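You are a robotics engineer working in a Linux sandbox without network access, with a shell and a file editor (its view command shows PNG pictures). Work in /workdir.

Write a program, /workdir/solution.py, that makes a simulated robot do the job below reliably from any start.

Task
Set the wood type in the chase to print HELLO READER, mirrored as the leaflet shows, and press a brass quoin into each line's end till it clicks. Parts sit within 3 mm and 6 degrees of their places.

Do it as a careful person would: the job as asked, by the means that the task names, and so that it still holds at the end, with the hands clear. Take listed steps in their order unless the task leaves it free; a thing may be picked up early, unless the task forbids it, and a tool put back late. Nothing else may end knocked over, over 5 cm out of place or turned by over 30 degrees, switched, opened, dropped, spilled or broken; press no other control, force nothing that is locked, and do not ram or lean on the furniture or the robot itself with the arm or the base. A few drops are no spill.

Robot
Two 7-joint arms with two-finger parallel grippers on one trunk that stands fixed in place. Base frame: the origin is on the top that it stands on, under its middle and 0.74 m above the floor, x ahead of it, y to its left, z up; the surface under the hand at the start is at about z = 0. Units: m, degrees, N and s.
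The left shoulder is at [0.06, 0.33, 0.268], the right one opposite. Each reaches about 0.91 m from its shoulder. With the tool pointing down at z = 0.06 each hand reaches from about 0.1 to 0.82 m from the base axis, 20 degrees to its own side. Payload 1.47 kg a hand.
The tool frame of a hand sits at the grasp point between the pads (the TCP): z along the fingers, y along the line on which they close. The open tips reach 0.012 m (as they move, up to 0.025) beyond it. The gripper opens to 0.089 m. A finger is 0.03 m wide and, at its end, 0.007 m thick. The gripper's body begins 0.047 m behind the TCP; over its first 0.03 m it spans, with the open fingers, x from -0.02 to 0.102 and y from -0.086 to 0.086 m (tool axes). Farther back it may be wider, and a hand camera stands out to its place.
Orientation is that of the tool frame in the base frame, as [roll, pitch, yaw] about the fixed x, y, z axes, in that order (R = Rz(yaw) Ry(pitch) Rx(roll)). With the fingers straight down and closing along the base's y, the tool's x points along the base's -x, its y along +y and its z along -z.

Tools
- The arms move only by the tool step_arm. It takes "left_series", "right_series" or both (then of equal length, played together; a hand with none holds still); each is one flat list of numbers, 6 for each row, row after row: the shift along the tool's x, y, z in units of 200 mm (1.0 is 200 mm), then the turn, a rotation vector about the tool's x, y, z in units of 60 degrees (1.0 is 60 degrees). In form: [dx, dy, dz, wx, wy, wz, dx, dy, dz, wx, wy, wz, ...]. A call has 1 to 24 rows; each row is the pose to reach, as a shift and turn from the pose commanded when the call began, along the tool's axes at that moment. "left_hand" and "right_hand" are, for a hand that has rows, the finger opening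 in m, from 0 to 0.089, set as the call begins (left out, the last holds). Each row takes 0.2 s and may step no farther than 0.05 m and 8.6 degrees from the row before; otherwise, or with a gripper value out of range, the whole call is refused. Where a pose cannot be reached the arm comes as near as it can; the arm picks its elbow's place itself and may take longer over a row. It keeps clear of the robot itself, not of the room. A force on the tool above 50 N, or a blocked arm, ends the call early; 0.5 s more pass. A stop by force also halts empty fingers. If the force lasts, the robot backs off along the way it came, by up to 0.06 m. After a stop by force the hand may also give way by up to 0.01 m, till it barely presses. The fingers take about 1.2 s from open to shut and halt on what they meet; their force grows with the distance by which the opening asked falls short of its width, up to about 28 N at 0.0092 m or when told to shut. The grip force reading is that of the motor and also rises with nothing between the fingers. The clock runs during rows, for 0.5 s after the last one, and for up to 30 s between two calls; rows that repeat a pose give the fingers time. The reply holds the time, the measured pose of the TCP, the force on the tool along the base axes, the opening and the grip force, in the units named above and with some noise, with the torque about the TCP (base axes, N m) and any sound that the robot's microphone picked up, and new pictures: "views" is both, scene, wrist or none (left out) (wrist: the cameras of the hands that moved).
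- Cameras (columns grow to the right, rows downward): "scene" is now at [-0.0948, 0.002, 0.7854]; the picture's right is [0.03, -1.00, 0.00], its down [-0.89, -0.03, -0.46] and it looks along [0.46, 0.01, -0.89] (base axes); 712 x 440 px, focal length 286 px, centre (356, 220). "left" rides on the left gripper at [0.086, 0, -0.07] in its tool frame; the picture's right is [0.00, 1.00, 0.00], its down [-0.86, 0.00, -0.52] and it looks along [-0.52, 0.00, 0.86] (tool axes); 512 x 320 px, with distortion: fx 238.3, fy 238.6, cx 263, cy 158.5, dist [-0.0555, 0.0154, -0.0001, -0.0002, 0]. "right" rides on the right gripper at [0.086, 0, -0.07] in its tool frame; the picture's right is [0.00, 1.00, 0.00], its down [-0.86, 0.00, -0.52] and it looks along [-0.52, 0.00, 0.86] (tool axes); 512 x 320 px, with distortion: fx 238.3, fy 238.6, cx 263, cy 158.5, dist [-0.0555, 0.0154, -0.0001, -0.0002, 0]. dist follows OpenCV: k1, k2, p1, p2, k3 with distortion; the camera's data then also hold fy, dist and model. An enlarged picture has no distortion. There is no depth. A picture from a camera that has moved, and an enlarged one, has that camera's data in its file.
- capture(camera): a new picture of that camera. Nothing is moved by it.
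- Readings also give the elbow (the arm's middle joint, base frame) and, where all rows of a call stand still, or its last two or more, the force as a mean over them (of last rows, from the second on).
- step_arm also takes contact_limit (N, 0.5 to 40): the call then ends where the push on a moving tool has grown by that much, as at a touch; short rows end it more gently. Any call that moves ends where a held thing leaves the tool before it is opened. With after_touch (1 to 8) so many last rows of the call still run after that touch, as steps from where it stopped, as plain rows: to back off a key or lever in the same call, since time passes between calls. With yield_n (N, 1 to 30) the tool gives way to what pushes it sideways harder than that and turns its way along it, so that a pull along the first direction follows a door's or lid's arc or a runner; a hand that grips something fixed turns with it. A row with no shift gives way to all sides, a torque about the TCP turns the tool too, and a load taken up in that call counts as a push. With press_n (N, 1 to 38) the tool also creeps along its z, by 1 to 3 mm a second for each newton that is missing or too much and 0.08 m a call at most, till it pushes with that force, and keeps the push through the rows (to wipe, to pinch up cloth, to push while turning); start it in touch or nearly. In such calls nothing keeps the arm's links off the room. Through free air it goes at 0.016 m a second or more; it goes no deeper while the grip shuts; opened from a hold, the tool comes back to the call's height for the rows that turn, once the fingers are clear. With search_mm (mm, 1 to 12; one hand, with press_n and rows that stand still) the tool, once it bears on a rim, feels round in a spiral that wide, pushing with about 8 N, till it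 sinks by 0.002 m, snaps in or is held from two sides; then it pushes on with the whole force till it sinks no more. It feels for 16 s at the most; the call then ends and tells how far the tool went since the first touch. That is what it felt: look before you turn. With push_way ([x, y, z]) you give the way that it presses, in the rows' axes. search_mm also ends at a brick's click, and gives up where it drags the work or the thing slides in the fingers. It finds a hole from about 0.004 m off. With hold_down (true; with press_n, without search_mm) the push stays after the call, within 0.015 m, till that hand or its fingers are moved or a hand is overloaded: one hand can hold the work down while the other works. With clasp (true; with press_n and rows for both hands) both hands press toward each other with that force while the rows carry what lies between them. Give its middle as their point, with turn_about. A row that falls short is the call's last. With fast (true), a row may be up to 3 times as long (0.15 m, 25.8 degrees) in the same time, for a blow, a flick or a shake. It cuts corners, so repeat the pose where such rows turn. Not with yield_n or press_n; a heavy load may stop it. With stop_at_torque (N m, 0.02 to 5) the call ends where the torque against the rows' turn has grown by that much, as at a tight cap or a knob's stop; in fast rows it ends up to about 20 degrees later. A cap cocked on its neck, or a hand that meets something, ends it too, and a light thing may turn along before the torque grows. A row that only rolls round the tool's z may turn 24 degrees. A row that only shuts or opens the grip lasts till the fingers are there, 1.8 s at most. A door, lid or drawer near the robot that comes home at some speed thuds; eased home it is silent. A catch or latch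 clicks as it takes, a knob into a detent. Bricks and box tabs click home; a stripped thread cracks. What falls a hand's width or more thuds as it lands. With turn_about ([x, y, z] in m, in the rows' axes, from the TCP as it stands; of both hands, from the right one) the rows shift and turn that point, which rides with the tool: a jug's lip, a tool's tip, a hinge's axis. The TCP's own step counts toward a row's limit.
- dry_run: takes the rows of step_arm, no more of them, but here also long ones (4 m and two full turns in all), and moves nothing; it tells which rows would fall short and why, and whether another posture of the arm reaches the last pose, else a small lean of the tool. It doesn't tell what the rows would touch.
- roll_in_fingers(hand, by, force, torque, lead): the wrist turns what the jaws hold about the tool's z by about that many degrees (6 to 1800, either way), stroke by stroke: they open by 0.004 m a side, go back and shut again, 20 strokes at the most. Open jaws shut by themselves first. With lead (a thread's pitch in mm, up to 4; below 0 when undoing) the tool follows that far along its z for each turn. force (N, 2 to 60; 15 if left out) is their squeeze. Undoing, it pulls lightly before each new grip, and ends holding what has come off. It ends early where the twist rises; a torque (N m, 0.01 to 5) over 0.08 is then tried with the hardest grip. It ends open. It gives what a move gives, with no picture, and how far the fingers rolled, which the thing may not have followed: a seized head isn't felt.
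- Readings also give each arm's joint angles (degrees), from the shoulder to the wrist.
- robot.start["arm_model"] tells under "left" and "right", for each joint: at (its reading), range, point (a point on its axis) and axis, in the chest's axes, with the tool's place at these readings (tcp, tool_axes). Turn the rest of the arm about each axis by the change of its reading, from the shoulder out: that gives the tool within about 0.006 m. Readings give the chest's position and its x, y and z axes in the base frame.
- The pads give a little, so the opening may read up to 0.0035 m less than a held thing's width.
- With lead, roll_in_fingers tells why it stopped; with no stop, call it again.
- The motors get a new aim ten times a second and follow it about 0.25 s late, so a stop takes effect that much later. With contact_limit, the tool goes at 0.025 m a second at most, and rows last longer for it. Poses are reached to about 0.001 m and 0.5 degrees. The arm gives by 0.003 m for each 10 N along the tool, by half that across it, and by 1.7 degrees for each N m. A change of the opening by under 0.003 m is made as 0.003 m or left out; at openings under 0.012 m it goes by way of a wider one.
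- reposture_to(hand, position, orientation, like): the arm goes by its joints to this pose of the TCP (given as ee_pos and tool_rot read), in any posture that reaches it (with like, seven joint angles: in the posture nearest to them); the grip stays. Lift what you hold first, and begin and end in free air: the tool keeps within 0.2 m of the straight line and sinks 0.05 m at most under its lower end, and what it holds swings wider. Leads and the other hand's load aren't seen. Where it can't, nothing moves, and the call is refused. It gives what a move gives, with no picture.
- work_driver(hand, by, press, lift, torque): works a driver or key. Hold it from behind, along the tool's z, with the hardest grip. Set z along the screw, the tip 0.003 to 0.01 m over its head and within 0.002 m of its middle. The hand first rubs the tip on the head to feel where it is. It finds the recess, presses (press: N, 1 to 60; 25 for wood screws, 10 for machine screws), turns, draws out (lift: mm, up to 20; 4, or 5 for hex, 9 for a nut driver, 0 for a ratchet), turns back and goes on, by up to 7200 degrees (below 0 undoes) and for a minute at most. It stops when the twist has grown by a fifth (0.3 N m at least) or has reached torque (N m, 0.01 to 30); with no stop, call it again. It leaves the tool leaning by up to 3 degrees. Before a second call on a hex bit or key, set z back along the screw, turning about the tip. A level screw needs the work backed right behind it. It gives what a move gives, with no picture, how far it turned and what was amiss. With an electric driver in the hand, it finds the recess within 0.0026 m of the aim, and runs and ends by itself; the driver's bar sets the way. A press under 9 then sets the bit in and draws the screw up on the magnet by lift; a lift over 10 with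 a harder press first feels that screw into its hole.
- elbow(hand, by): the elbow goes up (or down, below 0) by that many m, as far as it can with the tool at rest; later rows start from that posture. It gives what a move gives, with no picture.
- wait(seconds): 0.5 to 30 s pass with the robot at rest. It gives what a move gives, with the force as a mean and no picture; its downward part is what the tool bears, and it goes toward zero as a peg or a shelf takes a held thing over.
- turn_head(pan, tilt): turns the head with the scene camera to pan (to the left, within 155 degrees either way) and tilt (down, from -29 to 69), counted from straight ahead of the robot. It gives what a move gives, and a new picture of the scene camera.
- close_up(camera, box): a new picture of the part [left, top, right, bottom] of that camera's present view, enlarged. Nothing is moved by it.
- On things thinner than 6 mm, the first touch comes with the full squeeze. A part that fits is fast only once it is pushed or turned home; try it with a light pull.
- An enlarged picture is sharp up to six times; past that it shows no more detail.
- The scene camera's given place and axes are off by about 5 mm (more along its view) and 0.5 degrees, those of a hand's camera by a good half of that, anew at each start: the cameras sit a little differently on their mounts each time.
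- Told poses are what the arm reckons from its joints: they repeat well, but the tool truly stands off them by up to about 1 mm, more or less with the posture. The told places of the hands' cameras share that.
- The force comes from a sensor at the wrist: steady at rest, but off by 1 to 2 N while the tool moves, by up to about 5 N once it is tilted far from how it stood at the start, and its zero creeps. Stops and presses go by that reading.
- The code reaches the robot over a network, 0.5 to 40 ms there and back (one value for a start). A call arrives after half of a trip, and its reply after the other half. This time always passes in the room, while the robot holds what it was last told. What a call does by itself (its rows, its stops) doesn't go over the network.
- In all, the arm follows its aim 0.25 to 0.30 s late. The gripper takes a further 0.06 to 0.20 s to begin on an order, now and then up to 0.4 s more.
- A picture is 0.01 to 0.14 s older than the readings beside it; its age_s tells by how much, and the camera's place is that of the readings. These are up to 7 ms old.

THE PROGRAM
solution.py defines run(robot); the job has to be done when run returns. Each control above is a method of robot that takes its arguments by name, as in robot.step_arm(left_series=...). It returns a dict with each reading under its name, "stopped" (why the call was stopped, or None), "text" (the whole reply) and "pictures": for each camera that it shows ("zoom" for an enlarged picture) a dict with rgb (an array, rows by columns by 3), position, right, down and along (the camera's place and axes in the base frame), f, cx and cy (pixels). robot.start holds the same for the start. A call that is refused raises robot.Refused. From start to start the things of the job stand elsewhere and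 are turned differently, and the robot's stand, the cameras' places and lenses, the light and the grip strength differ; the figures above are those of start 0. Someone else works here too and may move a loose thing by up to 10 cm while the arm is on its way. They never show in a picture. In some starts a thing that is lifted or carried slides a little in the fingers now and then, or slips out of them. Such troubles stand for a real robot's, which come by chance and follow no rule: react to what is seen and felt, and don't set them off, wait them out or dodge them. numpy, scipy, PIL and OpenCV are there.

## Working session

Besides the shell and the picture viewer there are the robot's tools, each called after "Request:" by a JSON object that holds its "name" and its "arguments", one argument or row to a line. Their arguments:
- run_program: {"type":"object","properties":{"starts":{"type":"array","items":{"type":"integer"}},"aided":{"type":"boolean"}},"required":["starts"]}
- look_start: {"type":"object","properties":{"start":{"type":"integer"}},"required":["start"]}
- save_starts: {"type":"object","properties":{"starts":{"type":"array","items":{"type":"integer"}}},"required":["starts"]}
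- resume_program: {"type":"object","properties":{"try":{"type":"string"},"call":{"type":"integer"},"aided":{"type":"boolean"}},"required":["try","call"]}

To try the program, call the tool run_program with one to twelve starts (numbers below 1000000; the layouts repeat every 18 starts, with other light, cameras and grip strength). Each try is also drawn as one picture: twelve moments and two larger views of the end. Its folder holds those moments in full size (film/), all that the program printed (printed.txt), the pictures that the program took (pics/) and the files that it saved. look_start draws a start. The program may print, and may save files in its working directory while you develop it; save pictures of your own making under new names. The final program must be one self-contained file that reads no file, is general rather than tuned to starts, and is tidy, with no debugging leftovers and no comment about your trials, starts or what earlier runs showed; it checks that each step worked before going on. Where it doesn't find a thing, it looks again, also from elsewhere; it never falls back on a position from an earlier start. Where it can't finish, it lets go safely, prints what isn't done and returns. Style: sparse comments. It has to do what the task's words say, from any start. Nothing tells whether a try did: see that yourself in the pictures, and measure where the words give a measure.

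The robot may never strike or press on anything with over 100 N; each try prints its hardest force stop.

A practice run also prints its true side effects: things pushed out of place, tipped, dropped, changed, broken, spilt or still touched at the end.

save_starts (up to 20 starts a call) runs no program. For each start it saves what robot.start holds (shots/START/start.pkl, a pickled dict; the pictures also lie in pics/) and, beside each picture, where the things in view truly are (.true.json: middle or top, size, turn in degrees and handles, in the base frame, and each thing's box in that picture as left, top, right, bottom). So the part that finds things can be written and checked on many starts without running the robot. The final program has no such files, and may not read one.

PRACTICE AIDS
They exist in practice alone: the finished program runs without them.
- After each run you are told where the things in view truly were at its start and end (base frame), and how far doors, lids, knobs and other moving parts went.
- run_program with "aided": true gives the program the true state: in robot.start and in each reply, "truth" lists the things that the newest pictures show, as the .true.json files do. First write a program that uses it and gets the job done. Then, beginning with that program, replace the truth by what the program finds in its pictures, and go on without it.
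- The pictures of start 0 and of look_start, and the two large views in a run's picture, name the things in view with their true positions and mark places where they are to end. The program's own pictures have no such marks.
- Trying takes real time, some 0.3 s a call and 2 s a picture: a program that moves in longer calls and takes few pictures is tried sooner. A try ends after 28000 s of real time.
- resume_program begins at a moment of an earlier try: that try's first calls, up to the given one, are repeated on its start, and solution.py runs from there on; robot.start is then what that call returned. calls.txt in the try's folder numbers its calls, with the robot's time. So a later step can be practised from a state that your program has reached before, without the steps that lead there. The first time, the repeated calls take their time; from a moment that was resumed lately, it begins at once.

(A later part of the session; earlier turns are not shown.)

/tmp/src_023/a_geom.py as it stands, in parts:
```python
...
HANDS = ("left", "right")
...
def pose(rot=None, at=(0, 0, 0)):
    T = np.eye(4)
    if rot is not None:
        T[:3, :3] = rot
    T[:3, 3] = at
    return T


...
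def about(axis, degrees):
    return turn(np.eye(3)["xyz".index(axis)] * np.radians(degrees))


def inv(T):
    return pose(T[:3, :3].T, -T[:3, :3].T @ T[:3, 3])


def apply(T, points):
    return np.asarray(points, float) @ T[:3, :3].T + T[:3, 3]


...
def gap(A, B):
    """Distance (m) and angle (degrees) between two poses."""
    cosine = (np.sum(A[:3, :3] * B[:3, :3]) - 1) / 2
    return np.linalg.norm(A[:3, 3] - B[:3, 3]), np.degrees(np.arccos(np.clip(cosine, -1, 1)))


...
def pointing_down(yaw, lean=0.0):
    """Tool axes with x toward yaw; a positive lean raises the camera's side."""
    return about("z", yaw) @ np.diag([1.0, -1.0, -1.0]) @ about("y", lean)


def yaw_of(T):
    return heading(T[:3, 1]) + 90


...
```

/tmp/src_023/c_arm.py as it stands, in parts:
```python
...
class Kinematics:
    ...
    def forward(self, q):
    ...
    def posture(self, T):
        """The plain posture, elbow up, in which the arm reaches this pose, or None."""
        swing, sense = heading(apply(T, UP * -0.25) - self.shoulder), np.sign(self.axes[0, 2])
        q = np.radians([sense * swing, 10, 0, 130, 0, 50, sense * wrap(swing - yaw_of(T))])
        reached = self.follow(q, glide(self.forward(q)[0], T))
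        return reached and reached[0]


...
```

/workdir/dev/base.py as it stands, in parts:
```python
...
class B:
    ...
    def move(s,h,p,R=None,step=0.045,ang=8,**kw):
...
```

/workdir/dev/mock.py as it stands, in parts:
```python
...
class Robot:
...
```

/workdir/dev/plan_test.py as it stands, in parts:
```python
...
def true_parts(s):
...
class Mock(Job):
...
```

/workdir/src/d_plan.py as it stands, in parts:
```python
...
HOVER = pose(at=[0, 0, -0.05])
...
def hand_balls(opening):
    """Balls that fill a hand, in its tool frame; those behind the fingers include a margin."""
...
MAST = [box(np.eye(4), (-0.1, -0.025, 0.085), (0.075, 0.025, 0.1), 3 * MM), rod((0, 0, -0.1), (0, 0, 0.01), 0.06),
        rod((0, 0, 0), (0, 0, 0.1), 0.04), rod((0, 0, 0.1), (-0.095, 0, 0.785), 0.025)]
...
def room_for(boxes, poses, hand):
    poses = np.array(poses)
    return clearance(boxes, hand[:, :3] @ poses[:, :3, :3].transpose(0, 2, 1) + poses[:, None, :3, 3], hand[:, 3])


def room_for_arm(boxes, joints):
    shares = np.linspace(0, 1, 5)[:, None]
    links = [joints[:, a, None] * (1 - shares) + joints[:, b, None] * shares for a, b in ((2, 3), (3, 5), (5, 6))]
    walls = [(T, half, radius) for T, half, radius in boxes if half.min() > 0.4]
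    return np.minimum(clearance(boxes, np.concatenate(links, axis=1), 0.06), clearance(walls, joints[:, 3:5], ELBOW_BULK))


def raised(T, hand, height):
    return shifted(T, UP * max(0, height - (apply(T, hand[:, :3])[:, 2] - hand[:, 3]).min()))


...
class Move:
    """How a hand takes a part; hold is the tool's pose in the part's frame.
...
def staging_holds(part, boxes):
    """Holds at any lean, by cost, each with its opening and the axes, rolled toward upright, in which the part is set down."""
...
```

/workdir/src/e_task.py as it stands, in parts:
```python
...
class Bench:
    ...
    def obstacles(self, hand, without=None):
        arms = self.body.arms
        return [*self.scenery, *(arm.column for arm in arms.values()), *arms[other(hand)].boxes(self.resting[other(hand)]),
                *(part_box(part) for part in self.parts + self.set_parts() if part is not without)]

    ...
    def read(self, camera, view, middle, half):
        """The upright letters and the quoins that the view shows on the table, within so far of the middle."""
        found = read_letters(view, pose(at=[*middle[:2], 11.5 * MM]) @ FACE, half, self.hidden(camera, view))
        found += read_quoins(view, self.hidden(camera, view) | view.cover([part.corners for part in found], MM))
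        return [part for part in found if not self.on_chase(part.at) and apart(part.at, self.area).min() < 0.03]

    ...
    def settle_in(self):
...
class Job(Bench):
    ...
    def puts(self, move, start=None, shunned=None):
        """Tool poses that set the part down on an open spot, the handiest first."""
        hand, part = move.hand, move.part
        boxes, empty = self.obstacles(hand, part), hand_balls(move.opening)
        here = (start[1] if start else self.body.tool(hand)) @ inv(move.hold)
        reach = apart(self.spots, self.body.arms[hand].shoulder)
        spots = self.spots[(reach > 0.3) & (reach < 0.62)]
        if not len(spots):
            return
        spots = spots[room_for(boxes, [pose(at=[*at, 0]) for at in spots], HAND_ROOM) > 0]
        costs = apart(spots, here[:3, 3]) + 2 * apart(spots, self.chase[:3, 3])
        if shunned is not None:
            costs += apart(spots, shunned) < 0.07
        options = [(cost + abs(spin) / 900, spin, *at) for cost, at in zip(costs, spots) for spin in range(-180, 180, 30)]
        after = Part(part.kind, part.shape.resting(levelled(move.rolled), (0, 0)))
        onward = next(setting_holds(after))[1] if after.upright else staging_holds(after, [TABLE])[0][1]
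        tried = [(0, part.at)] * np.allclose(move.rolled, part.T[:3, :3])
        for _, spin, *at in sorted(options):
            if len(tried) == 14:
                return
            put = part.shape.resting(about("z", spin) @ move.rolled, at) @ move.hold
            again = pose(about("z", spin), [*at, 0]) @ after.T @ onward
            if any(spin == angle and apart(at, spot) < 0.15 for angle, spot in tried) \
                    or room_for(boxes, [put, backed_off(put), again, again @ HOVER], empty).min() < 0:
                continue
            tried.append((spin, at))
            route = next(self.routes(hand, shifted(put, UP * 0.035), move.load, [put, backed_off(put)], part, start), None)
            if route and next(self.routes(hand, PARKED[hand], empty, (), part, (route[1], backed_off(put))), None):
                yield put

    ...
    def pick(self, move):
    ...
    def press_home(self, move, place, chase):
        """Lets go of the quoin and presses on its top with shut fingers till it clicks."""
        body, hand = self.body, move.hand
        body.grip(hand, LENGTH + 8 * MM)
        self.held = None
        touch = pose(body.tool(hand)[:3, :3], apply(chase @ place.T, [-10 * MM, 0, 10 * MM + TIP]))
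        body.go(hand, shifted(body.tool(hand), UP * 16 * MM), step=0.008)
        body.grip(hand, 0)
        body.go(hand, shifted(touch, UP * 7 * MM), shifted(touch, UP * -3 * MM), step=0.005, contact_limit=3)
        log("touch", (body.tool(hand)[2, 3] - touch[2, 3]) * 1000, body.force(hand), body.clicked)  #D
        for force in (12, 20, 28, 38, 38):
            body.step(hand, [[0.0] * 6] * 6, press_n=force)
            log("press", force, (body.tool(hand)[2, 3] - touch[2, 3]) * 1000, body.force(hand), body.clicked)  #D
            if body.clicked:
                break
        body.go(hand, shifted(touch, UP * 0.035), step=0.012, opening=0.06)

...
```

Request:
{"name": "run_program", "arguments": {
  "starts": [65,135,138,139,140,143]
}}

```text
start 65: the program ran to its end; ended at 663 s after 221 calls; force stops 0; side effects: none; picture: runs/024_start65/film.png
truly, at the start (base frame, m): letter h block middle [0.269, 0.055, 0.012], turned -132.0 degrees; letter e block middle [0.159, -0.15, 0.012], turned 2.0 degrees; letter l block middle [0.387, -0.229, 0.012], turned 124.0 degrees; letter l block middle [0.506, -0.279, 0.012], turned 157.0 degrees; letter r block middle [0.596, -0.204, 0.012], turned 90.0 degrees; letter e block middle [0.357, 0.005, 0.012], turned 121.0 degrees; letter a block middle [0.201, -0.342, 0.012], turned 130.0 degrees; letter d block middle [0.188, 0.042, 0.012], turned -177.0 degrees; letter e block middle [0.194, -0.211, 0.012], turned 125.0 degrees; letter r block middle [0.086, -0.13, 0.012], turned 107.0 degrees; brass quoin middle [0.465, -0.128, 0.008], turned -74.0 degrees; brass quoin middle [0.356, -0.324, 0.008], turned 104.0 degrees; type leaflet middle [0.565, 0.041, 0.133], turned -44.0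 degrees; letter f block middle [0.437, -0.362, 0.012], turned -50.0 degrees; blue ball bead middle [0.509, -0.426, 0.016], turned -45.0 degrees; pen end knob middle [0.543, -0.392, 0.016], turned -45.0 degrees
truly, at the end (base frame, m): letter h block middle [0.335, -0.132, 0.02], turned -45.0 degrees; letter e block middle [0.159, -0.15, 0.012], turned 2.0 degrees; letter l block middle [0.304, -0.101, 0.02], turned -45.0 degrees; letter l block middle [0.29, -0.087, 0.02], turned -45.0 degrees; letter r block middle [0.596, -0.204, 0.012], turned 90.0 degrees; letter e block middle [0.319, -0.115, 0.02], turned -45.0 degrees; letter a block middle [0.201, -0.342, 0.012], turned 130.0 degrees; letter d block middle [0.188, 0.042, 0.012], turned -177.0 degrees; letter e block middle [0.194, -0.211, 0.012], turned 125.0 degrees; letter r block middle [0.086, -0.13, 0.012], turned 107.0 degrees; brass quoin middle [0.465, -0.128, 0.008], turned -74.0 degrees; brass quoin middle [0.356, -0.324, 0.008], turned 104.0 degrees
asured one
the O of HELLO: stopped on the way: stopped (left hand): the arm was blocked (forearm on something outside); the commanded pose is now the measured one
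the O of HELLO: stopped on the way: stopped (left hand): the arm was blocked (forearm on something outside); the commanded pose is now the measured one
the O of HELLO: stopped on the way: stopped (left hand): the arm was blocked (forearm on something outside); the commanded pose is now the measured one
the O of HELLO: stopped on the way: stopped (left hand): the arm was blocked (forearm on something outside); the commanded pose is now the measured one
the O of HELLO: stopped on the way: stopped (left hand): the arm was blocked (forearm on something outside); the commanded pose is now the measured one
the O of HELLO: stopped on the way: stopped (left hand): the arm was blocked (forearm on something outside); the commanded pose is now the measured one
the O of HELLO: stopped on the way: stopped (left hand): the arm was blocked (forearm on something outside); the commanded pose is now the measured one
the O of HELLO: stopped on the way: stopped (left hand): the arm was blocked (forearm on something outside); the commanded pose is now the measured one
the O of HELLO: stopped on the way: stopped (left hand): the arm was blocked (forearm on something outside); the commanded pose is now the measured one
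the O of HELLO: stopped on the way: stopped (left hand): the arm was blocked (forearm on something outside); the commanded pose is now the measured one
the O of HELLO: stopped on the way: stopped (left hand): the arm was blocked (forearm on something outside); the commanded pose is now the measured one
the O of HELLO: stopped on the way: stopped (left hand): the arm was blocked (forearm on something outside); the commanded pose is now the measured one
the O of HELLO: stopped on the way: stopped (left hand): the arm was blocked (forearm on something outside); the commanded pose is now the measured one
the O of HELLO: stopped on the way: stopped (left hand): the arm was blocked (forearm on something outside); the commanded pose is now the measured one
the O of HELLO: stopped on the way: stopped (left hand): the arm was blocked (forearm on something outside); the commanded pose is now the measured one
Stopped: the O of HELLO could not be set
Not done: the O of HELLO, the quoin of HELLO, the R of READER, the E of READER, the A of READER, the D of READER, the E of READER, the R of READER, the quoin of READER

start 135: the program ran to its end; ended at 575 s after 375 calls; force stops 1, the hardest at 54 N; side effects: none; picture: runs/024_start135/film.png
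truly, at the start (base frame, m): letter h block middle [0.358, 0.193, 0.012], turned -89.0 degrees; letter e block middle [0.434, -0.059, 0.012], turned -139.0 degrees; letter l block middle [0.201, 0.168, 0.012], turned -28.0 degrees; letter l block middle [0.454, -0.152, 0.012], turned 115.0 degrees; letter o block middle [0.154, 0.042, 0.012], turned -105.0 degrees; letter r block middle [0.399, -0.225, 0.012], turned 104.0 degrees; letter e block middle [0.453, 0.334, 0.012], turned -97.0 degrees; letter a block middle [0.444, 0.02, 0.012], turned 2.0 degrees; letter d block middle [0.296, 0.344, 0.012], turned 86.0 degrees; letter e block middle [0.153, -0.03, 0.012], turned 101.0 degrees; letter r block middle [0.115, 0.252, 0.012], turned 156.0 degrees; brass quoin middle [0.335, -0.128, 0.008], turned -4.0 degrees; brass quoin middle [0.177, -0.137, 0.008], turned 166.0 degrees; type leaflet middle [0.615, -0.043, 0.133], turned -95.0 degrees; letter p block middle [0.387, 0.245, 0.012], turned -89.0 degrees; letter b block middle [0.253, 0.185, 0.012], turned -90.0 degrees
truly, at the end (base frame, m): letter h block middle [0.344, -0.03, 0.02], turned -90.0 degrees; letter e block middle [0.292, -0.025, 0.02], turned -90.0 degrees; letter l block middle [0.344, 0.013, 0.02], turned -90.0 degrees; letter l block middle [0.344, 0.033, 0.02], turned -90.0 degrees; letter o block middle [0.344, 0.055, 0.02], turned -90.0 degrees; letter r block middle [0.292, -0.047, 0.02], turned -90.0 degrees; letter e block middle [0.292, 0.049, 0.02], turned -90.0 degrees; letter a block middle [0.292, -0.001, 0.02], turned -90.0 degrees; letter d block middle [0.292, 0.026, 0.02], turned -90.0 degrees; letter e block middle [0.344, -0.007, 0.02], turned -90.0 degrees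; letter r block middle [0.292, 0.071, 0.02], turned -90.0 degrees; brass quoin middle [0.292, 0.092, 0.018], turned 90.0 degrees; brass quoin middle [0.344, 0.077, 0.018], turned 90.0 degrees
the R of READER: it slipped out
the R of READER: stopped on the way: stopped in row 16 (right hand): the held thing left the tool; the commanded pose is now the measured one
Both lines are set and locked.

start 138: the program ran to its end; ended at 596 s after 384 calls; force stops 0; side effects: none; picture: runs/024_start138/film.png
truly, at the start (base frame, m): letter h block middle [0.238, 0.087, 0.012], turned 78.0 degrees; letter e block middle [0.388, -0.44, 0.012], turned 2.0 degrees; letter l block middle [0.453, -0.092, 0.012], turned 5.0 degrees; letter l block middle [0.266, -0.481, 0.012], turned -48.0 degrees; letter o block middle [0.104, -0.004, 0.012], turned 82.0 degrees; letter r block middle [0.218, -0.308, 0.012], turned 132.0 degrees; letter e block middle [0.159, -0.05, 0.012], turned 179.0 degrees; letter a block middle [0.46, -0.248, 0.012], turned 4.0 degrees; letter d block middle [0.081, -0.141, 0.012], turned 166.0 degrees; letter e block middle [0.503, -0.546, 0.012], turned 74.0 degrees; letter r block middle [0.384, -0.17, 0.012], turned 99.0 degrees; brass quoin middle [0.207, -0.206, 0.008], turned 99.0 degrees; brass quoin middle [0.458, -0.332, 0.008], turned -110.0 degrees; letter p block middle [0.387, -0.055, 0.012], turned -89.0 degrees; type leaflet middle [0.606, -0.239, 0.133], turned -88.0 degrees; letter b block middle [0.253, -0.115, 0.012], turned -90.0 degrees
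truly, at the end (base frame, m): letter h block middle [0.344, -0.33, 0.02], turned 90.0 degrees; letter e block middle [0.292, -0.251, 0.02], turned -90.0 degrees; letter l block middle [0.344, -0.267, 0.02], turned -90.0 degrees; letter l block middle [0.344, -0.286, 0.02], turned -90.0 degrees; letter o block middle [0.344, -0.245, 0.02], turned 90.0 degrees; letter r block middle [0.292, -0.347, 0.02], turned -90.0 degrees; letter e block middle [0.292, -0.325, 0.02], turned -90.0 degrees; letter a block middle [0.292, -0.301, 0.02], turned -90.0 degrees; letter d block middle [0.292, -0.274, 0.02], turned -90.0 degrees; letter e block middle [0.344, -0.307, 0.02], turned -90.0 degrees; letter r block middle [0.292, -0.229, 0.02], turned -90.0 degrees; brass quoin middle [0.344, -0.223, 0.018], turned 90.0 degrees; brass quoin middle [0.292, -0.208, 0.018], turned 90.0 degrees
the L of HELLO: it slipped out
the R of READER: it slipped out
Both lines are set and locked.

start 139: the program ran to its end; ended at 814 s after 548 calls; force stops 0; side effects: none; picture: runs/024_start139/film.png
truly, at the start (base frame, m): letter h block middle [0.468, 0.266, 0.012], turned 74.0 degrees; letter e block middle [0.196, 0.0, 0.012], turned 7.0 degrees; letter l block middle [0.439, 0.089, 0.012], turned 111.0 degrees; letter l block middle [0.368, -0.185, 0.012], turned 96.0 degrees; letter o block middle [0.181, 0.129, 0.012], turned -132.0 degrees; letter r block middle [0.172, 0.062, 0.012], turned 145.0 degrees; letter e block middle [0.476, 0.147, 0.012], turned 103.0 degrees; letter a block middle [0.322, -0.085, 0.012], turned -68.0 degrees; letter d block middle [0.325, 0.337, 0.012], turned -14.0 degrees; letter e block middle [0.253, -0.078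, 0.012], turned 58.0 degrees; letter r block middle [0.287, 0.403, 0.012], turned -65.0 degrees; brass quoin middle [0.181, 0.189, 0.008], turned -7.0 degrees; brass quoin middle [0.105, 0.039, 0.008], turned 154.0 degrees; letter p block middle [0.387, 0.345, 0.012], turned -89.0 degrees; letter b block middle [0.253, 0.285, 0.012], turned -90.0 degrees; type leaflet middle [0.622, 0.021, 0.133], turned -89.0 degrees
truly, at the end (base frame, m): letter h block middle [0.344, 0.07, 0.02], turned 90.0 degrees; letter e block middle [0.292, 0.149, 0.02], turned -90.0 degrees; letter l block middle [0.344, 0.114, 0.02], turned -90.0 degrees; letter l block middle [0.344, 0.133, 0.02], turned -90.0 degrees; letter o block middle [0.344, 0.155, 0.02], turned -90.0 degrees; letter r block middle [0.292, 0.053, 0.02], turned -90.0 degrees; letter e block middle [0.344, 0.093, 0.02], turned -90.0 degrees; letter a block middle [0.292, 0.099, 0.02], turned -90.0 degrees; letter d block middle [0.292, 0.126, 0.02], turned -90.0 degrees; letter e block middle [0.292, 0.075, 0.02], turned -90.0 degrees; letter r block middle [0.292, 0.171, 0.02], turned -90.0 degrees; brass quoin middle [0.197, 0.181, 0.008], turned -13.0 degrees; brass quoin middle [0.344, 0.177, 0.018], turned -90.0 degrees
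the quoin of HELLO: it slipped out
the quoin of HELLO: the fingers met something
the quoin of HELLO: it slipped out
the quoin of READER: it slipped out
Stopped: the quoin of READER could not be set
Not done: the quoin of READER

start 140: the program ran to its end; ended at 473 s after 295 calls; force stops 0; side effects: none; picture: runs/024_start140/film.png
truly, at the start (base frame, m): letter h block middle [0.255, 0.249, 0.012], turned 119.0 degrees; letter e block middle [0.418, -0.032, 0.012], turned 169.0 degrees; letter l block middle [0.258, -0.117, 0.012], turned -107.0 degrees; letter l block middle [0.458, -0.087, 0.012], turned 66.0 degrees; letter o block middle [0.2, 0.088, 0.012], turned -89.0 degrees; letter r block middle [0.156, 0.04, 0.012], turned 23.0 degrees; letter e block middle [0.186, 0.188, 0.012], turned -56.0 degrees; letter a block middle [0.196, -0.188, 0.012], turned 153.0 degrees; letter d block middle [0.465, 0.204, 0.012], turned 8.0 degrees; letter e block middle [0.195, -0.121, 0.012], turned 141.0 degrees; letter r block middle [0.441, 0.062, 0.012], turned 34.0 degrees; brass quoin middle [0.051, -0.07, 0.008], turned 122.0 degrees; brass quoin middle [0.171, -0.054, 0.008], turned -171.0 degrees; letter p block middle [0.387, 0.245, 0.012], turned -89.0 degrees; letter b block middle [0.253, 0.185, 0.012], turned -90.0 degrees; type leaflet middle [0.611, 0.026, 0.133], turned -95.0 degrees
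truly, at the end (base frame, m): letter h block middle [0.344, -0.03, 0.02], turned -90.0 degrees; letter e block middle [0.344, -0.007, 0.02], turned -90.0 degrees; letter l block middle [0.344, 0.013, 0.02], turned -90.0 degrees; letter l block middle [0.344, 0.033, 0.02], turned -90.0 degrees; letter o block middle [0.344, 0.055, 0.02], turned 90.0 degrees; letter r block middle [0.292, 0.071, 0.02], turned -90.0 degrees; letter e block middle [0.292, 0.049, 0.02], turned -90.0 degrees; letter a block middle [0.292, -0.001, 0.02], turned -90.0 degrees; letter d block middle [0.292, 0.026, 0.02], turned -90.0 degrees; letter e block middle [0.292, -0.025, 0.02], turned -90.0 degrees; letter r block middle [0.292, -0.047, 0.02], turned -90.0 degrees; brass quoin middle [0.344, 0.077, 0.018], turned 90.0 degrees; brass quoin middle [0.292, 0.092, 0.018], turned 90.0 degrees
Both lines are set and locked.

start 143: the program ran to its end; ended at 509 s after 356 calls; force stops 0; side effects: none; picture: runs/024_start143/film.png
truly, at the start (base frame, m): letter h block middle [0.329, 0.333, 0.012], turned 35.0 degrees; letter e block middle [0.435, 0.048, 0.012], turned 75.0 degrees; letter l block middle [0.453, -0.016, 0.012], turned -49.0 degrees; letter l block middle [0.212, -0.178, 0.012], turned 162.0 degrees; letter o block middle [0.191, 0.138, 0.012], turned -58.0 degrees; letter r block middle [0.367, -0.115, 0.012], turned -17.0 degrees; letter e block middle [0.162, 0.258, 0.012], turned 41.0 degrees; letter a block middle [0.16, 0.015, 0.012], turned -149.0 degrees; letter d block middle [0.206, 0.084, 0.012], turned -62.0 degrees; letter e block middle [0.401, -0.252, 0.012], turned -83.0 degrees; letter r block middle [0.395,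 0.157, 0.012], turned 108.0 degrees; brass quoin middle [0.109, -0.125, 0.008], turned 107.0 degrees; brass quoin middle [0.473, -0.136, 0.008], turned 130.0 degrees; letter p block middle [0.387, 0.245, 0.012], turned -89.0 degrees; letter b block middle [0.253, 0.185, 0.012], turned -90.0 degrees; letter f block middle [0.253, -0.265, 0.012], turned -95.0 degrees
truly, at the end (base frame, m): letter h block middle [0.344, -0.03, 0.02], turned 90.0 degrees; letter e block middle [0.344, -0.007, 0.02], turned -90.0 degrees; letter l block middle [0.344, 0.014, 0.02], turned -90.0 degrees; letter l block middle [0.344, 0.033, 0.02], turned -90.0 degrees; letter o block middle [0.344, 0.055, 0.02], turned 90.0 degrees; letter r block middle [0.292, 0.071, 0.02], turned -90.0 degrees; letter e block middle [0.292, 0.049, 0.02], turned -90.0 degrees; letter a block middle [0.292, -0.001, 0.02], turned -90.0 degrees; letter d block middle [0.292, 0.026, 0.02], turned -90.0 degrees; letter e block middle [0.292, -0.025, 0.02], turned -90.0 degrees; letter r block middle [0.292, -0.047, 0.02], turned -90.0 degrees; brass quoin middle [0.292, 0.092, 0.018], turned 90.0 degrees; brass quoin middle [0.344, 0.077, 0.018], turned 90.0 degrees
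the H of HELLO: the grip missed
Both lines are set and locked.
```

```bash
cd /workdir; grep -n "MOVE the O" runs/024_start65/trace.txt | head -1; awk '/MOVE the O/{f=1} f' runs/024_start65/trace.txt | cut -c1-200 | head -30; grep -n -i "reposture\|blocked" runs/024_start65/calls.txt | cut -c1-260 | head -8
```

```text
114:[227 p46 t192] MOVE the O of HELLO right staging (-127.7 30.6 30.2 y-44.5) lean 28 0.036 [-0.  15.5 18.7]
[227 p46 t192] MOVE the O of HELLO right staging (-127.7 30.6 30.2 y-44.5) lean 28 0.036 [-0.  15.5 18.7]
[236 p46 t208]   travel r 8 [ 14. -28.  11. 157.   7.  51. 114.] [ 1. -0. -1.  0. -0. -0.  0.] 
[237 p46 t210]   leap (78.2 -120.7 146.0 y-35.0) [ 82. -54.   3. 171.   3.  62. 118.] True
[239 p46 t212]   leap (-109.8 -160.2 146.0 y15.0) [131. -44.   4. 167.   3.  57. 117.] True
[239 p46 t212]   leap (-144.5 47.0 149.1 y-44.5) [131. -44.   4. 167.   3.  57. 117.] False
[259 p46 t212] MOVE the O of HELLO left staging (-127.7 30.6 30.2 y-44.5) lean 28 0.036 [-0.  15.5 18.7]
[271 p46 t234]   travel r 17 [129. -44. -20.  73. -46. 145.  77.] [ 1. -0.  0.  0. -1.  0.  0.] 
[274 p46 t240]   travel l 14 [ 14. -33.  10. 152.   6.  61. 115.] [ 1. -0. -1.  0. -0.  0.  0.] 
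[275 p46 t243] TROUBLE stopped on the way: stopped (left hand): the arm was blocked (forearm on something outside); the commanded pose is now the measured one
[296 p46 t244] MOVE the O of HELLO left staging (-127.7 30.6 30.2 y-44.5) lean 28 0.036 [-0.  15.5 18.7]
[309 p46 t265]   travel l 9 [ 44. -34. -18. 151. -11.  62. 130.] [ 0. -0. -0.  0. -0. -0.  1.] 
[310 p46 t267] TROUBLE stopped on the way: stopped (left hand): the arm was blocked (forearm on something outside); the commanded pose is now the measured one
[327 p46 t268] MOVE the O of HELLO left staging (-127.7 30.6 30.2 y-44.5) lean 28 0.036 [-0.  15.5 18.7]
[338 p46 t287]   travel l 9 [ 45. -34. -18. 152. -12.  61. 130.] [ 0.  0.  0. -0. -0.  0.  0.] 
[340 p46 t290] TROUBLE stopped on the way: stopped (left hand): the arm was blocked (forearm on something outside); the commanded pose is now the measured one
[359 p46 t291] MOVE the O of HELLO left staging (-127.7 30.6 30.2 y-44.5) lean 28 0.036 [-0.  15.5 18.7]
[372 p46 t312]   travel l 9 [ 44. -34. -18. 152. -11.  61. 130.] [ 0.  0.  0. -0. -0.  0.  0.] 
[373 p46 t315] TROUBLE stopped on the way: stopped (left hand): the arm was blocked (forearm on something outside); the commanded pose is now the measured one
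[390 p46 t316] MOVE the O of HELLO left staging (-127.7 30.6 30.2 y-44.5) lean 28 0.036 [-0.  15.5 18.7]
[400 p46 t335]   travel l 9 [ 44. -34. -18. 152. -11.  62. 129.] [ 0. -0. -0.  0. -0.  0.  1.] 
[402 p46 t337] TROUBLE stopped on the way: stopped (left hand): the arm was blocked (forearm on something outside); the commanded pose is now the measured one
[418 p46 t338] MOVE the O of HELLO left staging (-127.7 30.6 30.2 y-44.5) lean 28 0.036 [-0.  15.5 18.7]
[426 p46 t356]   travel l 9 [ 45. -34. -19. 151. -12.  62. 130.] [-0. -0.  0.  0. -0. -0.  0.] 
[427 p46 t358] TROUBLE stopped on the way: stopped (left hand): the arm was blocked (forearm on something outside); the commanded pose is now the measured one
[444 p46 t359] MOVE the O of HELLO left staging (-127.7 30.6 30.2 y-44.5) lean 28 0.036 [-0.  15.5 18.7]
[455 p46 t378]   travel l 9 [ 45. -34. -18. 152. -12.  62. 130.] [ 0. -0. -0.  0. -0.  0. -0.] 
[456 p46 t380] TROUBLE stopped on the way: stopped (left hand): the arm was blocked (forearm on something outside); the commanded pose is now the measured one
[474 p46 t381] MOVE the O of HELLO left staging (-127.7 30.6 30.2 y-44.5) lean 28 0.036 [-0.  15.5 18.7]
[484 p46 t400]   travel l 9 [ 48. -35. -22. 152. -14.  62. 132.] [ 0.  0. -0. -0. -0.  0.  0.] 
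[486 p46 t403] TROUBLE stopped on the way: stopped (left hand): the arm was blocked (forearm on something outside); the commanded pose is now the measured one
137:137 209.9 s reposture_to
138:138 211.6 s reposture_to
144:144 242.7 s reposture_to
148:148 267.2 s reposture_to
152:152 289.8 s reposture_to
156:156 315.0 s reposture_to
160:160 337.2 s reposture_to
164:164 358.1 s reposture_to
```

```bash
cd /workdir; awk '/MOVE the quoin of READER/{f=1} f' runs/024_start139/trace.txt | cut -c1-170 | head -120; grep -n -B12 -A8 "STOP.*force" runs/024_start135/trace.txt | cut -c1-200 | head -60
```

```text
[486 p81 t486] MOVE the quoin of READER right staging (184.7 184.6 29.7 y166.6) lean -20 0.042 [-21.7  -0.   12.4]
[491 p81 t495]   travel l 13 [  8. -31.   8.  80.   2. 119.  16.] [ 0. -0.  0.  0. -0. -0.  0.] 
[492 p81 t496] DRY right hand would fall short: row 4, 5 (row 4: the arm would meet the other arm; short by 0.033 m and 8.0 degrees; no clear posture reaches the last pos
[492 p81 t496] DRY right hand would fall short: row 4, 5 (row 4: the arm would meet the other arm; short by 0.024 m and 8.0 degrees; no clear posture reaches the last pos
[493 p81 t496] DRY right hand would fall short: row 5, 6 (row 5: the arm would meet the other arm; short by 0.022 m and 3.0 degrees; no clear posture reaches the last pos
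[495 p81 t496] MOVE the quoin of READER right staging (197.7 185.6 30.5 y-103.4) lean -0 0.032 [-22.5  -4.   -0. ]
[503 p81 t511]   travel r 52 [  46.   27.   32.  112.  -19.   46. -168.] [ 2. -0. -2.  0.  1. -0. -1.] 
[504 p82 t511] hover q0.808(196.3,182.7,8.0)
[504 p82 t511]   off 1.125 0.073 7.000
[506 p82 t515] grip 19.900 26.400 [0.8 0.2 1.4] 0.466
[509 p82 t518]   travel r 3 [  47.   28.   30.  113.  -20.   44. -168.] [ 0. -0. -0. -0.  0.  0. -0.] 
[511 p82 t520] set down (196.7 182.4 7.9 y-148.4) -0.100 [0.3 0.5 1.5]
[516 p82 t523] MOVE the quoin of READER right staging (195.8 178.5 30.5 y76.6) lean -0 0.032 [-22.5   4.    0. ]
[521 p82 t532]   travel r 26 [ 72.  22.   3. 114.  -2.  44.  -0.] [ 1. -0. -1.  0.  1. -0. -1.] 
[522 p83 t532] hover q0.872(195.7,182.3,8.0)
[522 p83 t532]   off 1.032 0.433 7.000
[524 p83 t536] grip 19.900 24.900 [1.  0.6 1.7] 0.700
[527 p83 t539]   travel r 3 [ 73.  23.   2. 115.  -1.  42.  -1.] [ 0. -0. -0.  0.  0.  0. -0.] 
[530 p83 t542] set down (197.4 182.0 7.8 y166.9) -0.200 [0.6 0.2 1.5]
[533 p83 t544] MOVE the quoin of READER right staging (196.5 178.1 30.5 y76.9) lean -0 0.032 [-22.5   4.    0. ]
[534 p83 t547]   travel r 1 [ 72.  22.   3. 114.  -2.  44.  -1.] [ 0. -0. -0.  0. -0. -0.  0.] 
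[535 p84 t547] hover q0.884(195.9,181.6,8.0)
[535 p84 t547]   off 1.486 0.349 7.000
[537 p84 t551] grip 19.900 25.100 [0.5 0.3 1.5] 0.462
[540 p84 t554]   travel r 3 [ 72.  23.   4. 115.  -3.  41.   0.] [-0.  0.  0. -0.  1.  0. -1.] 
[542 p84 t557] set down (196.2 181.6 7.6 y166.8) -0.400 [0.3 0.9 1.3]
[546 p84 t559] MOVE the quoin of READER right staging (195.3 177.7 30.5 y76.8) lean -0 0.032 [-22.5   4.    0. ]
[548 p84 t562]   travel r 1 [ 70.  22.   5. 115.  -3.  44.   0.] [-0.  0. -0. -0. -0.  0.  0.] 
[548 p85 t562] hover q0.873(195.1,181.8,8.0)
[548 p85 t562]   off 1.120 0.258 7.000
[551 p85 t567] grip 19.900 25.300 [1.  0.6 1.3] 0.682
[554 p85 t570]   travel r 3 [ 70.  23.   6. 115.  -3.  42.   0.] [ 0. -0. -0.  0.  0. -0.  0.] 
[556 p85 t572] set down (197.2 182.8 8.4 y-13.2) 0.400 [0.3 0.9 1.1]
[560 p85 t575] MOVE the quoin of READER right staging (196.3 178.9 30.5 y76.8) lean -0 0.032 [-22.5   4.    0. ]
[561 p85 t578]   travel r 1 [ 69.  22.   6. 114.  -4.  44.   0.] [ 0. -0.  0.  0.  0.  0.  0.] 
[562 p86 t578] hover q0.872(195.9,183.1,8.0)
[562 p86 t578]   off 1.354 0.261 7.000
[564 p86 t582] grip 19.900 25.300 [0.9 0.8 0.7] 0.634
[566 p86 t585]   travel r 3 [ 68.  24.   7. 115.  -4.  42.   1.] [ 0. -0. -0.  0.  0.  0.  0.] 
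[568 p86 t587] TROUBLE it slipped out
[570 p86 t590] missing Counter({'quoin': 1}) [0.2 0.2 0. ]
[571 p86 t592]   travel r 5 [ 65.   5.  10. 112.  -1.  48.  -1.] [ 1. -0. -1.  0.  0. -0.  0.] 
[572 p87 t592] scan right B0.97(252,286) q0.92(196,183) patches 
[572 p88 t592] scan right q0.90(196,183) patches 
[575 p88 t592] MOVE the quoin of READER right staging (195.3 179.1 30.5 y77.1) lean -0 0.032 [-22.5   4.   -0. ]
[577 p88 t596]   travel r 5 [ 68.  22.   8. 115.  -4.  44.   1.] [-1.  0.  2. -0. -1.  0.  1.] 
[577 p89 t596] hover q0.852(195.8,183.1,8.0)
[577 p89 t596]   off 0.348 0.026 7.000
[580 p89 t600] grip 19.900 25.200 [0.9 0.9 0.8] 0.616
[583 p89 t603]   travel r 3 [ 67.  23.   8. 115.  -5.  41.   1.] [ 0.  0. -0. -0.  0.  0.  0.] 
[585 p89 t606] set down (197.3 181.6 8.2 y50.2) 0.200 [0.8 0.7 1.2]
[589 p89 t608] MOVE the quoin of READER right staging (196.4 177.7 30.5 y76.8) lean 0 0.032 [-22.5   4.    0. ]
[590 p89 t611]   travel r 1 [ 66.  22.   9. 114.  -5.  45.   1.] [ 0. -0. -0.  1. -0. -1.  0.] 
[591 p90 t611] hover q0.879(196.2,181.7,8.0)
[591 p90 t611]   off 1.048 0.378 7.000
[594 p90 t616] grip 19.900 24.600 [1.  0.5 1.2] 1.218
[597 p90 t618]   travel r 3 [ 66.  23.  10. 115.  -6.  42.   2.] [-0.  0. -0. -0.  0.  0. -0.] 
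[599 p90 t621] set down (197.1 181.1 7.3 y31.4) -0.700 [0.9 0.3 1.8]
[603 p90 t624] MOVE the quoin of READER right staging (196.2 177.3 30.5 y76.4) lean -0 0.032 [-22.5   4.    0. ]
[604 p90 t627]   travel r 1 [ 65.  22.  10. 115.  -6.  44.   3.] [-0. -0.  0. -0.  0.  0. -0.] 
[605 p91 t627] hover q0.881(195.6,180.8,8.0)
[605 p91 t627]   off 1.536 0.207 7.000
[608 p91 t631] grip 19.900 25.000 [0.8 0.6 1.3] 0.555
[611 p91 t634]   travel r 3 [ 65.  24.  11. 115.  -6.  42.   3.] [ 0. -0. -0.  0. -0. -0.  0.] 
[613 p91 t636] set down (197.7 181.8 8.2 y166.4) 0.200 [0.5 0.2 1.2]
[616 p91 t639] MOVE the quoin of READER right staging (196.7 177.9 30.5 y76.4) lean -0 0.032 [-22.5   4.    0. ]
[618 p91 t642]   travel r 1 [ 64.  22.  11. 114.  -7.  44.   3.] [-0. -0.  0.  0.  1. -0. -0.] 
[619 p92 t642] hover q0.870(196.2,182.2,8.0)
[619 p92 t642]   off 1.506 0.269 7.000
[621 p92 t647] grip 19.900 25.100 [1.  0.5 0.6] 0.694
[624 p92 t650]   travel r 3 [ 64.  24.  12. 115.  -7.  42.   4.] [ 0.  0.  0. -0.  0.  0. -0.] 
[626 p92 t652] set down (197.2 182.1 7.6 y139.8) -0.400 [1.1 0.6 0.9]
[630 p92 t655] MOVE the quoin of READER right staging (196.2 178.3 30.5 y76.4) lean 0 0.032 [-22.5   4.   -0. ]
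[631 p92 t658]   travel r 1 [ 63.  23.  13. 114.  -7.  45.   4.] [-0. -0.  0.  0.  0. -1. -0.] 
[631 p93 t658] hover q0.882(196.0,181.7,8.0)
[631 p93 t658]   off 1.266 0.236 7.000
[634 p93 t662] grip 19.900 24.900 [0.9 0.5 1.1] 0.273
[637 p93 t665]   travel r 3 [ 63.  24.  13. 115.  -8.  42.   4.] [ 0. -0. -0.  0. -0. -0.  0.] 
[639 p93 t667] set down (197.1 182.0 8.4 y166.4) 0.400 [0.6 0.6 1.4]
[643 p93 t670] MOVE the quoin of READER right staging (196.1 178.1 30.5 y76.4) lean -0 0.032 [-22.5   4.   -0. ]
[644 p93 t673]   travel r 1 [ 62.  22.  14. 114.  -7.  44.   4.] [ 0.  0. -0. -0. -0.  0.  0.] 
[645 p94 t673] hover q0.870(195.9,182.1,8.0)
[645 p94 t673]   off 1.200 0.129 7.000
[647 p94 t677] grip 19.900 25.000 [0.8 0.7 1.1] 0.555
[650 p94 t680]   travel r 3 [ 62.  24.  14. 115.  -8.  42.   4.] [ 0. -0. -0.  0. -0. -0.  0.] 
[652 p94 t683] set down (196.8 181.7 8.4 y4.8) 0.400 [0.7 0.6 1.4]
[655 p94 t685] MOVE the quoin of READER right staging (195.8 177.8 30.5 y76.4) lean -0 0.032 [-22.5   4.    0. ]
[656 p94 t688]   travel r 1 [ 61.  23.  15. 114.  -8.  44.   4.] [ 0. -0. -0.  0. -0. -0.  0.] 
[657 p95 t688] hover q0.877(195.6,181.9,8.0)
[657 p95 t688]   off 1.211 0.193 7.000
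[659 p95 t693] grip 19.900 24.700 [0.6 0.7 0.6] 0.547
[662 p95 t696]   travel r 3 [ 61.  24.  15. 115.  -9.  42.   5.] [ 0. -0. -0.  0. -0. -0.  0.] 
[664 p95 t698] set down (197.2 181.5 8.3 y62.5) 0.300 [0.4 1.  1.2]
[668 p95 t701] MOVE the quoin of READER right staging (196.3 177.6 30.5 y76.5) lean -0 0.032 [-22.5   4.    0. ]
[669 p95 t704]   travel r 1 [ 60.  22.  16. 114.  -9.  44.   5.] [-0.  0.  0. -0.  0. -0. -0.] 
[670 p96 t704] hover q0.870(195.8,181.8,8.0)
[670 p96 t704]   off 1.457 0.124 7.000
[673 p96 t708] grip 19.900 25.000 [0.9 0.6 1.4] 0.617
[675 p96 t711]   travel r 3 [ 60.  24.  16. 115. -10.  42.   5.] [ 0. -0. -0.  0. -0. -0. -0.] 
[677 p96 t714] set down (197.0 181.9 8.0 y20.5) -0.000 [0.3 0.5 1.4]
[680 p96 t716] MOVE the quoin of READER right staging (196.1 178.0 30.5 y76.8) lean -0 0.032 [-22.5   4.    0. ]
[682 p96 t719]   travel r 1 [ 59.  23.  17. 114.  -9.  44.   4.] [ 0.  0. -0.  0. -0. -0.  0.] 
[682 p97 t719] hover q0.880(195.9,182.3,8.0)
[682 p97 t719]   off 1.146 0.226 7.000
[685 p97 t723] grip 19.900 25.400 [0.9 0.7 1.3] 0.409
[688 p97 t726]   travel r 3 [ 59.  24.  17. 115. -11.  42.   5.] [-0.  0.  0. -0.  1.  0.  0.] 
[690 p97 t728] set down (197.1 182.6 8.0 y-166.6) -0.000 [0.9 1.  1.5]
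[693 p97 t731] MOVE the quoin of READER right staging (196.2 178.7 30.5 y76.8) lean -0 0.032 [-22.5   4.    0. ]
[695 p97 t734]   travel r 1 [ 58.  23.  18. 114. -10.  44.   5.] [ 0.  0. -0.  0. -0. -0.  0.] 
[696 p98 t734] hover q0.884(195.8,182.4,8.0)
[696 p98 t734]   off 1.304 0.304 7.000
[699 p98 t739] grip 19.900 24.700 [0.7 0.6 1. ] 0.788
[702 p98 t742]   travel r 3 [ 58.  24.  18. 115. -11.  42.   6.] [ 0. -0. -0.  0. -0. -0.  0.] 
[704 p98 t744] set down (197.5 181.8 8.0 y67.3) -0.000 [0.5 1.1 1.6]
[708 p98 t747] MOVE the quoin of READER right staging (196.6 177.9 30.5 y76.8) lean -0 0.032 [-22.5   4.    0. ]
[710 p98 t750]   travel r 1 [ 57.  23.  19. 114. -10.  45.   5.] [ 0. -0. -0.  0. -0. -0.  0.] 
[711 p99 t750] hover q0.879(196.2,181.5,8.0)
[711 p99 t750]   off 1.346 0.212 7.000
[713 p99 t754] grip 19.900 25.200 [0.5 0.9 1.4] 0.929
[716 p99 t757]   travel r 3 [ 57.  24.  19. 115. -11.  43.   6.] [ 0. -0. -0.  0. -0. -0.  0.] 
284-[533 p79 t546]   travel l 4 [ 14.  33.  48. 109. -30.  52. 133.] [ 1. -0. -1.  0.  1. -0. -0.] 
285-[534 p80 t546] hover q0.770(349.4,-130.8,10.0)
286-[534 p80 t546]   off 0.428 0.314 6.402
287-[536 p80 t550] grip 30.000 25.100 [-0.4  0.   0.3] 0.495
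288-[540 p80 t554]   travel l 8 [ -3. -16.  51. 157.  22.  35. 118.] [-6. -2.  7. -1.  4.  1. -3.] 
289-[540 p81 t554] held [ 0.4 -0.4 -0. ] 0.000 0.762
290-[540 p81 t554] slot [ 0.8 -1.8  0.1] 0.825 -1.405
291-[543 p81 t556] insert [0. 0. 0.] 0.400 [-0.1 -0.2  1.3] True
292-[546 p81 t562] touch 0.800 [-0.4 -0.1  1.4] False
293-[548 p81 t563] press 12 0.700 [-5.5  2.1 13.7] False
294-[550 p81 t565] press 20 0.600 [-5.9  4.8 20.2] False
295-[552 p81 t567] press 28 0.400 [-8.6  8.  27.9] False
296:[553 p81 t568]   STOP stopped in row 3 (left hand): the force on the tool passed its limit at 54 N (the readings are from after the stop); the commanded pose is now the measured one [-0.2  0.   0.
297-[553 p81 t568]   heard snap
298-[553 p81 t568] press 38 -0.300 [-0.2  0.   0.7] True
299-[555 p81 t571]   travel l 4 [-14.   4.  67. 120. -13.  72. 148.] [-2. -0.  2.  0.  1. -0. -0.] 
300-[555 p82 t571] placed the H of HELLO (-0.3 -2.1 0.0 y-0.1) 0.976
301-[555 p82 t571] placed the E of HELLO (-0.3 -2.0 0.0 y0.1) 0.973
302-[555 p82 t571] placed the L of HELLO (-0.1 -1.4 0.0 y-0.5) 0.987
303-[555 p82 t571] placed the L of HELLO (-0.0 -1.2 0.0 y-0.3) 0.985
304-[555 p82 t571] placed the O of HELLO (-0.1 -1.8 0.0 y1.2) 0.971
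```

View /workdir/runs/024_start65/film.png

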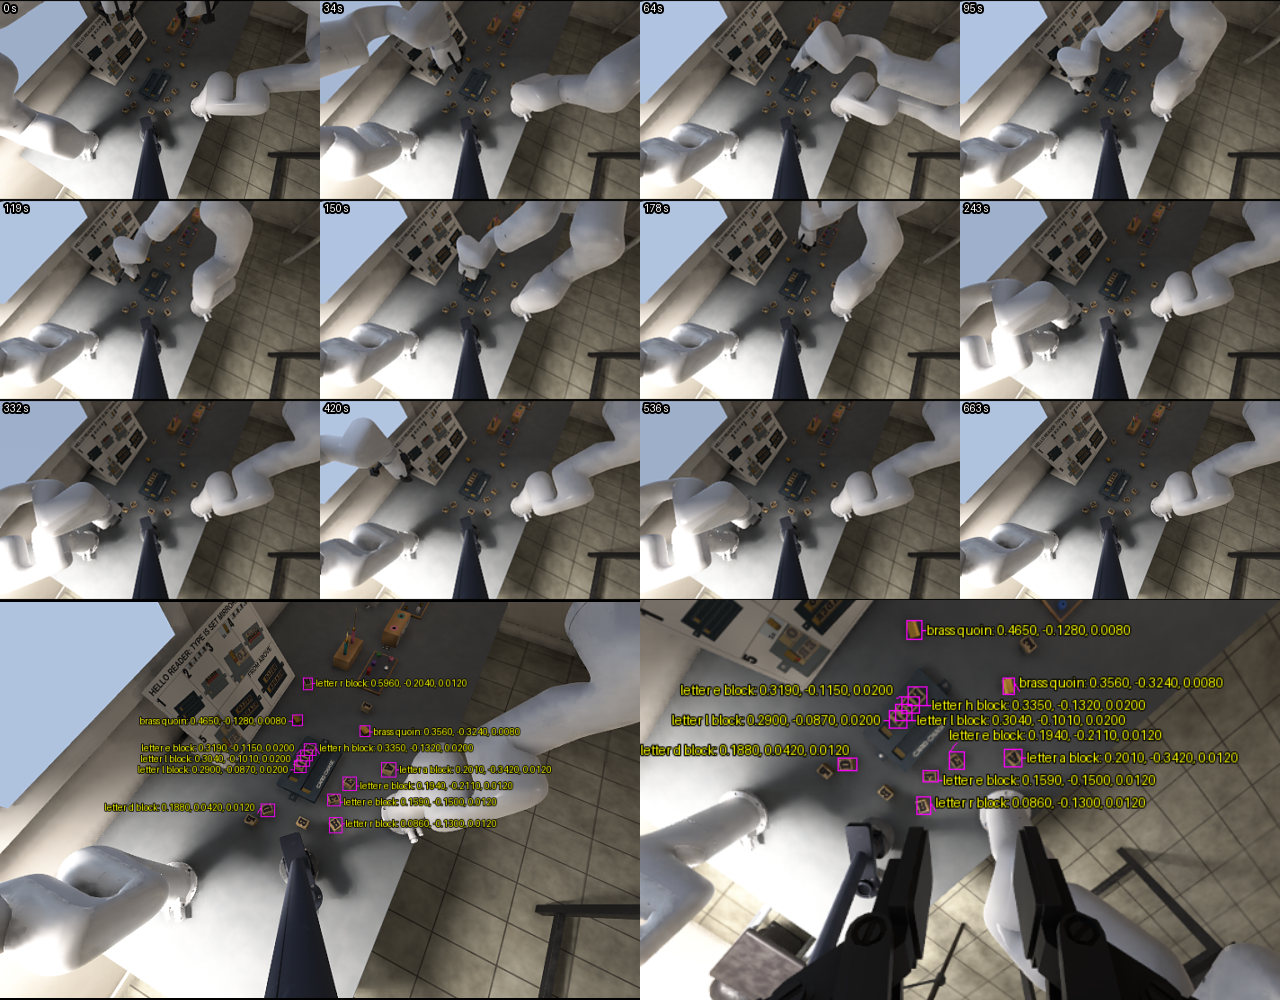

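```bash
cd /workdir; sed -n 137,146p runs/024_start65/calls.txt | cut -c1-300; python - <<'EOF'
def sub(f,a,b):
    t=open(f).read(); assert t.count(a)==1,(f,a,t.count(a)); open(f,'w').write(t.replace(a,b))
sub('src/e_task.py','''* np.allclose(move.rolled, part.T[:3, :3])''','''* int(gap(pose(move.rolled), part.T)[1] < 15)''')
sub('src/e_task.py','(12, 20, 28, 38, 38)','(12, 20, 27, 33, 38, 38)')
EOF
cd dev; cat > o11y.py <<'EOF'
from plan_test import *
np.set_printoptions(precision=3)
r=Robot(11); j=Mock(r); j.truth=true_parts(11); j.note=[]
j.settle_in()
O=[p for p in j.parts if p.kind=='O'][0]
T,half,_=j.scenery[len(MAST)+4]
def wd(p): return -apply(inv(T),p)[...,1]-half[1]
for hand in HANDS:
    arm=j.body.arms[hand]; boxes=j.obstacles(hand,O); bx=[b for b in boxes if b is not arm.column]
    side = -np.sign(arm.shoulder[1]); shape=hand_balls(0.042)
    for height,spin in ((0.12,120),(0.21,120),(0.12,30)):
        lane = [pose(pointing_down(side * (swing - spin)), arm.shoulder * [1, 1, 0] + about("z", side * swing)[:, 0] * radius) for swing, radius in ((25, 0.3), (85, 0.21), (135, 0.24))]
        for P in lane:
            q=arm.posture(raised(P,shape,height)); 
            if q is None: print(None); continue
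            pts=arm.forward(q)[1]; print(hand,height,spin,np.degrees(q).round(),room_for_arm(bx,pts[None]),wd(pts[2:5]))
    for c,hold,op,rolled in staging_holds(O,boxes)[:30]:
        m=Move(hand,O,hold,op,rolled=rolled); P=raised(m.pick@HOVER,hand_balls(op),0.12); q=arm.posture(P)
        if q is not None:
            pts=arm.forward(q)[1]
            print(hand,round(yaw_of(m.pick)),round(np.degrees(np.arcsin(m.pick[2,0]))),np.degrees(q).round(),room_for_arm(bx,pts[None]),room_for_arm(MAST,pts[None]),room_for(boxes,[P],hand_balls(op)),wd(pts[2:5]).min().round(3))
EOF
OYAW=45.5 OX=-0.1168 OY=0.0195 python o11y.py
```

```text
137 209.9 s reposture_to
138 211.6 s reposture_to
139 230.2 s dry_run
140 234.3 s step_arm
141 235.9 s elbow
142 236.1 s dry_run
143 239.6 s step_arm
144 242.7 s reposture_to
145 244.0 s step_arm
146 262.1 s dry_run
left 0.12 120 [ 25. -28.  -0. 157.  -0.  50. 120.] [0.012] [0.285 0.269 0.253]
left 0.12 120 [ 85. -54.  -0. 171.  -0.  62. 120.] [-0.028] [0.087 0.107 0.13 ]
left 0.12 120 [135. -44.  -0. 167.  -0.  57. 120.] [-0.061] [0.036 0.074 0.117]
left 0.21 120 [ 25. -34.  -0. 146.  -0.  68. 120.] [0.012] [0.296 0.281 0.271]
left 0.21 120 [ 85. -57.   0. 158.  -0.  79. 120.] [-0.035] [0.081 0.1   0.109]
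left 0.21 120 [135. -49.  -0. 155.  -0.  74. 120.] [-0.083] [0.018 0.052 0.073]
left 0.12 30 [ 25. -28.   0. 157.  -0.  50.  30.] [0.012] [0.285 0.269 0.253]
left 0.12 30 [ 85. -54.   0. 171.   0.  62.  30.] [-0.028] [0.087 0.107 0.13 ]
left 0.12 30 [135. -44.   0. 167.   0.  57.  30.] [-0.061] [0.036 0.074 0.117]
left 136 -10 [131. -17.  -1. 149. -14.  48. -86.] [0.012] [0.012] [0.012] 0.154
left -44 20 [137. -16.  -2. 149. -27.  51. 109.] [0.012] [0.012] [0.012] 0.158
left 136 -20 [136. -16.  -2. 149. -27.  50. -72.] [0.012] [0.012] [0.012] 0.158
left -44 28 [144. -14.  -3. 148. -36.  55. 120.] [0.012] [0.012] [0.012] 0.168
left 136 -28 [141. -14.  -3. 148. -36.  54. -62.] [0.012] [0.012] [0.012] 0.166
left -44 36 [150. -11.  -3. 146. -42.  61. 129.] [0.012] [0.012] [0.012] 0.186
left -44 45 [157.  -6.  -4. 144. -47.  68. 137.] [0.012] [0.012] [0.012] 0.211
left -44 54 [163.   0.  -5. 141. -50.  75. 144.] [0.012] [0.012] [0.012] 0.24
left -44 62 [168.   6.  -6. 138. -52.  81. 149.] [0.012] [0.012] [0.012] 0.267
right 0.12 120 [ 25. -28.  -0. 157.  -0.  50. 120.] [0.012] [0.833 0.789 0.743]
right 0.12 120 [ 85. -54.  -0. 171.  -0.  62. 120.] [0.012] [0.887 0.863 0.835]
right 0.12 120 [135. -44.  -0. 167.  -0.  57. 120.] [0.012] [0.706 0.706 0.706]
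right 0.21 120 [ 25. -34.  -0. 146.   0.  68. 120.] [0.012] [0.862 0.821 0.794]
right 0.21 120 [ 85. -57.  -0. 158.  -0.  79. 120.] [0.012] [0.894 0.872 0.861]
right 0.21 120 [135. -49.  -0. 155.  -0.  74. 120.] [0.012] [0.706 0.706 0.706]
right 0.12 30 [ 25. -28.   0. 157.   0.  50.  30.] [0.012] [0.833 0.789 0.743]
right 0.12 30 [ 85. -54.   0. 171.   0.  62.  30.] [0.012] [0.887 0.863 0.835]
right 0.12 30 [135. -44.   0. 167.   0.  57.  30.] [0.012] [0.706 0.706 0.706]
right 136 -10 [120.   3.  -1. 125.  -3.  61. -14.] [-0.009] [-0.009] [0.012] 0.674
right -44 20 [122.  12.  -1. 114.  -5.  73. 168.] [-0.007] [-0.007] [0.012] 0.669
right 136 -20 [122.  10.  -1. 116.  -5.  73. -13.] [-0.009] [-0.009] [0.012] 0.67
right -44 28 [123.  19.  -1. 105.  -6.  84. 168.] [0.002] [0.002] [0.012] 0.665
right 136 -28 [123.  16.  -1. 109.  -6.  82. -12.] [0.005] [0.005] [0.012] 0.666
right -44 36 [124.  28.  -1.  94.  -7.  94. 169.] [0.006] [0.006] [0.012] 0.663
right -44 45 [125.  37.  -2.  81.  -8. 106. 169.] [0.012] [0.012] [0.012] 0.662
right -44 54 [126.  48.  -2.  66.  -9. 118. 168.] [0.012] [0.012] [0.012] 0.662
right 46 54 [158.   2.  -6. 139. -55.  71. 141.] [0.012] [0.012] [0.012] 0.71
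right 46 45 [153.  -3.  -5. 141. -50.  65. 134.] [0.012] [0.012] [0.012] 0.701
right 46 62 [163.   8.  -7. 137. -57.  78. 146.] [0.012] [0.012] [0.012] 0.724
```

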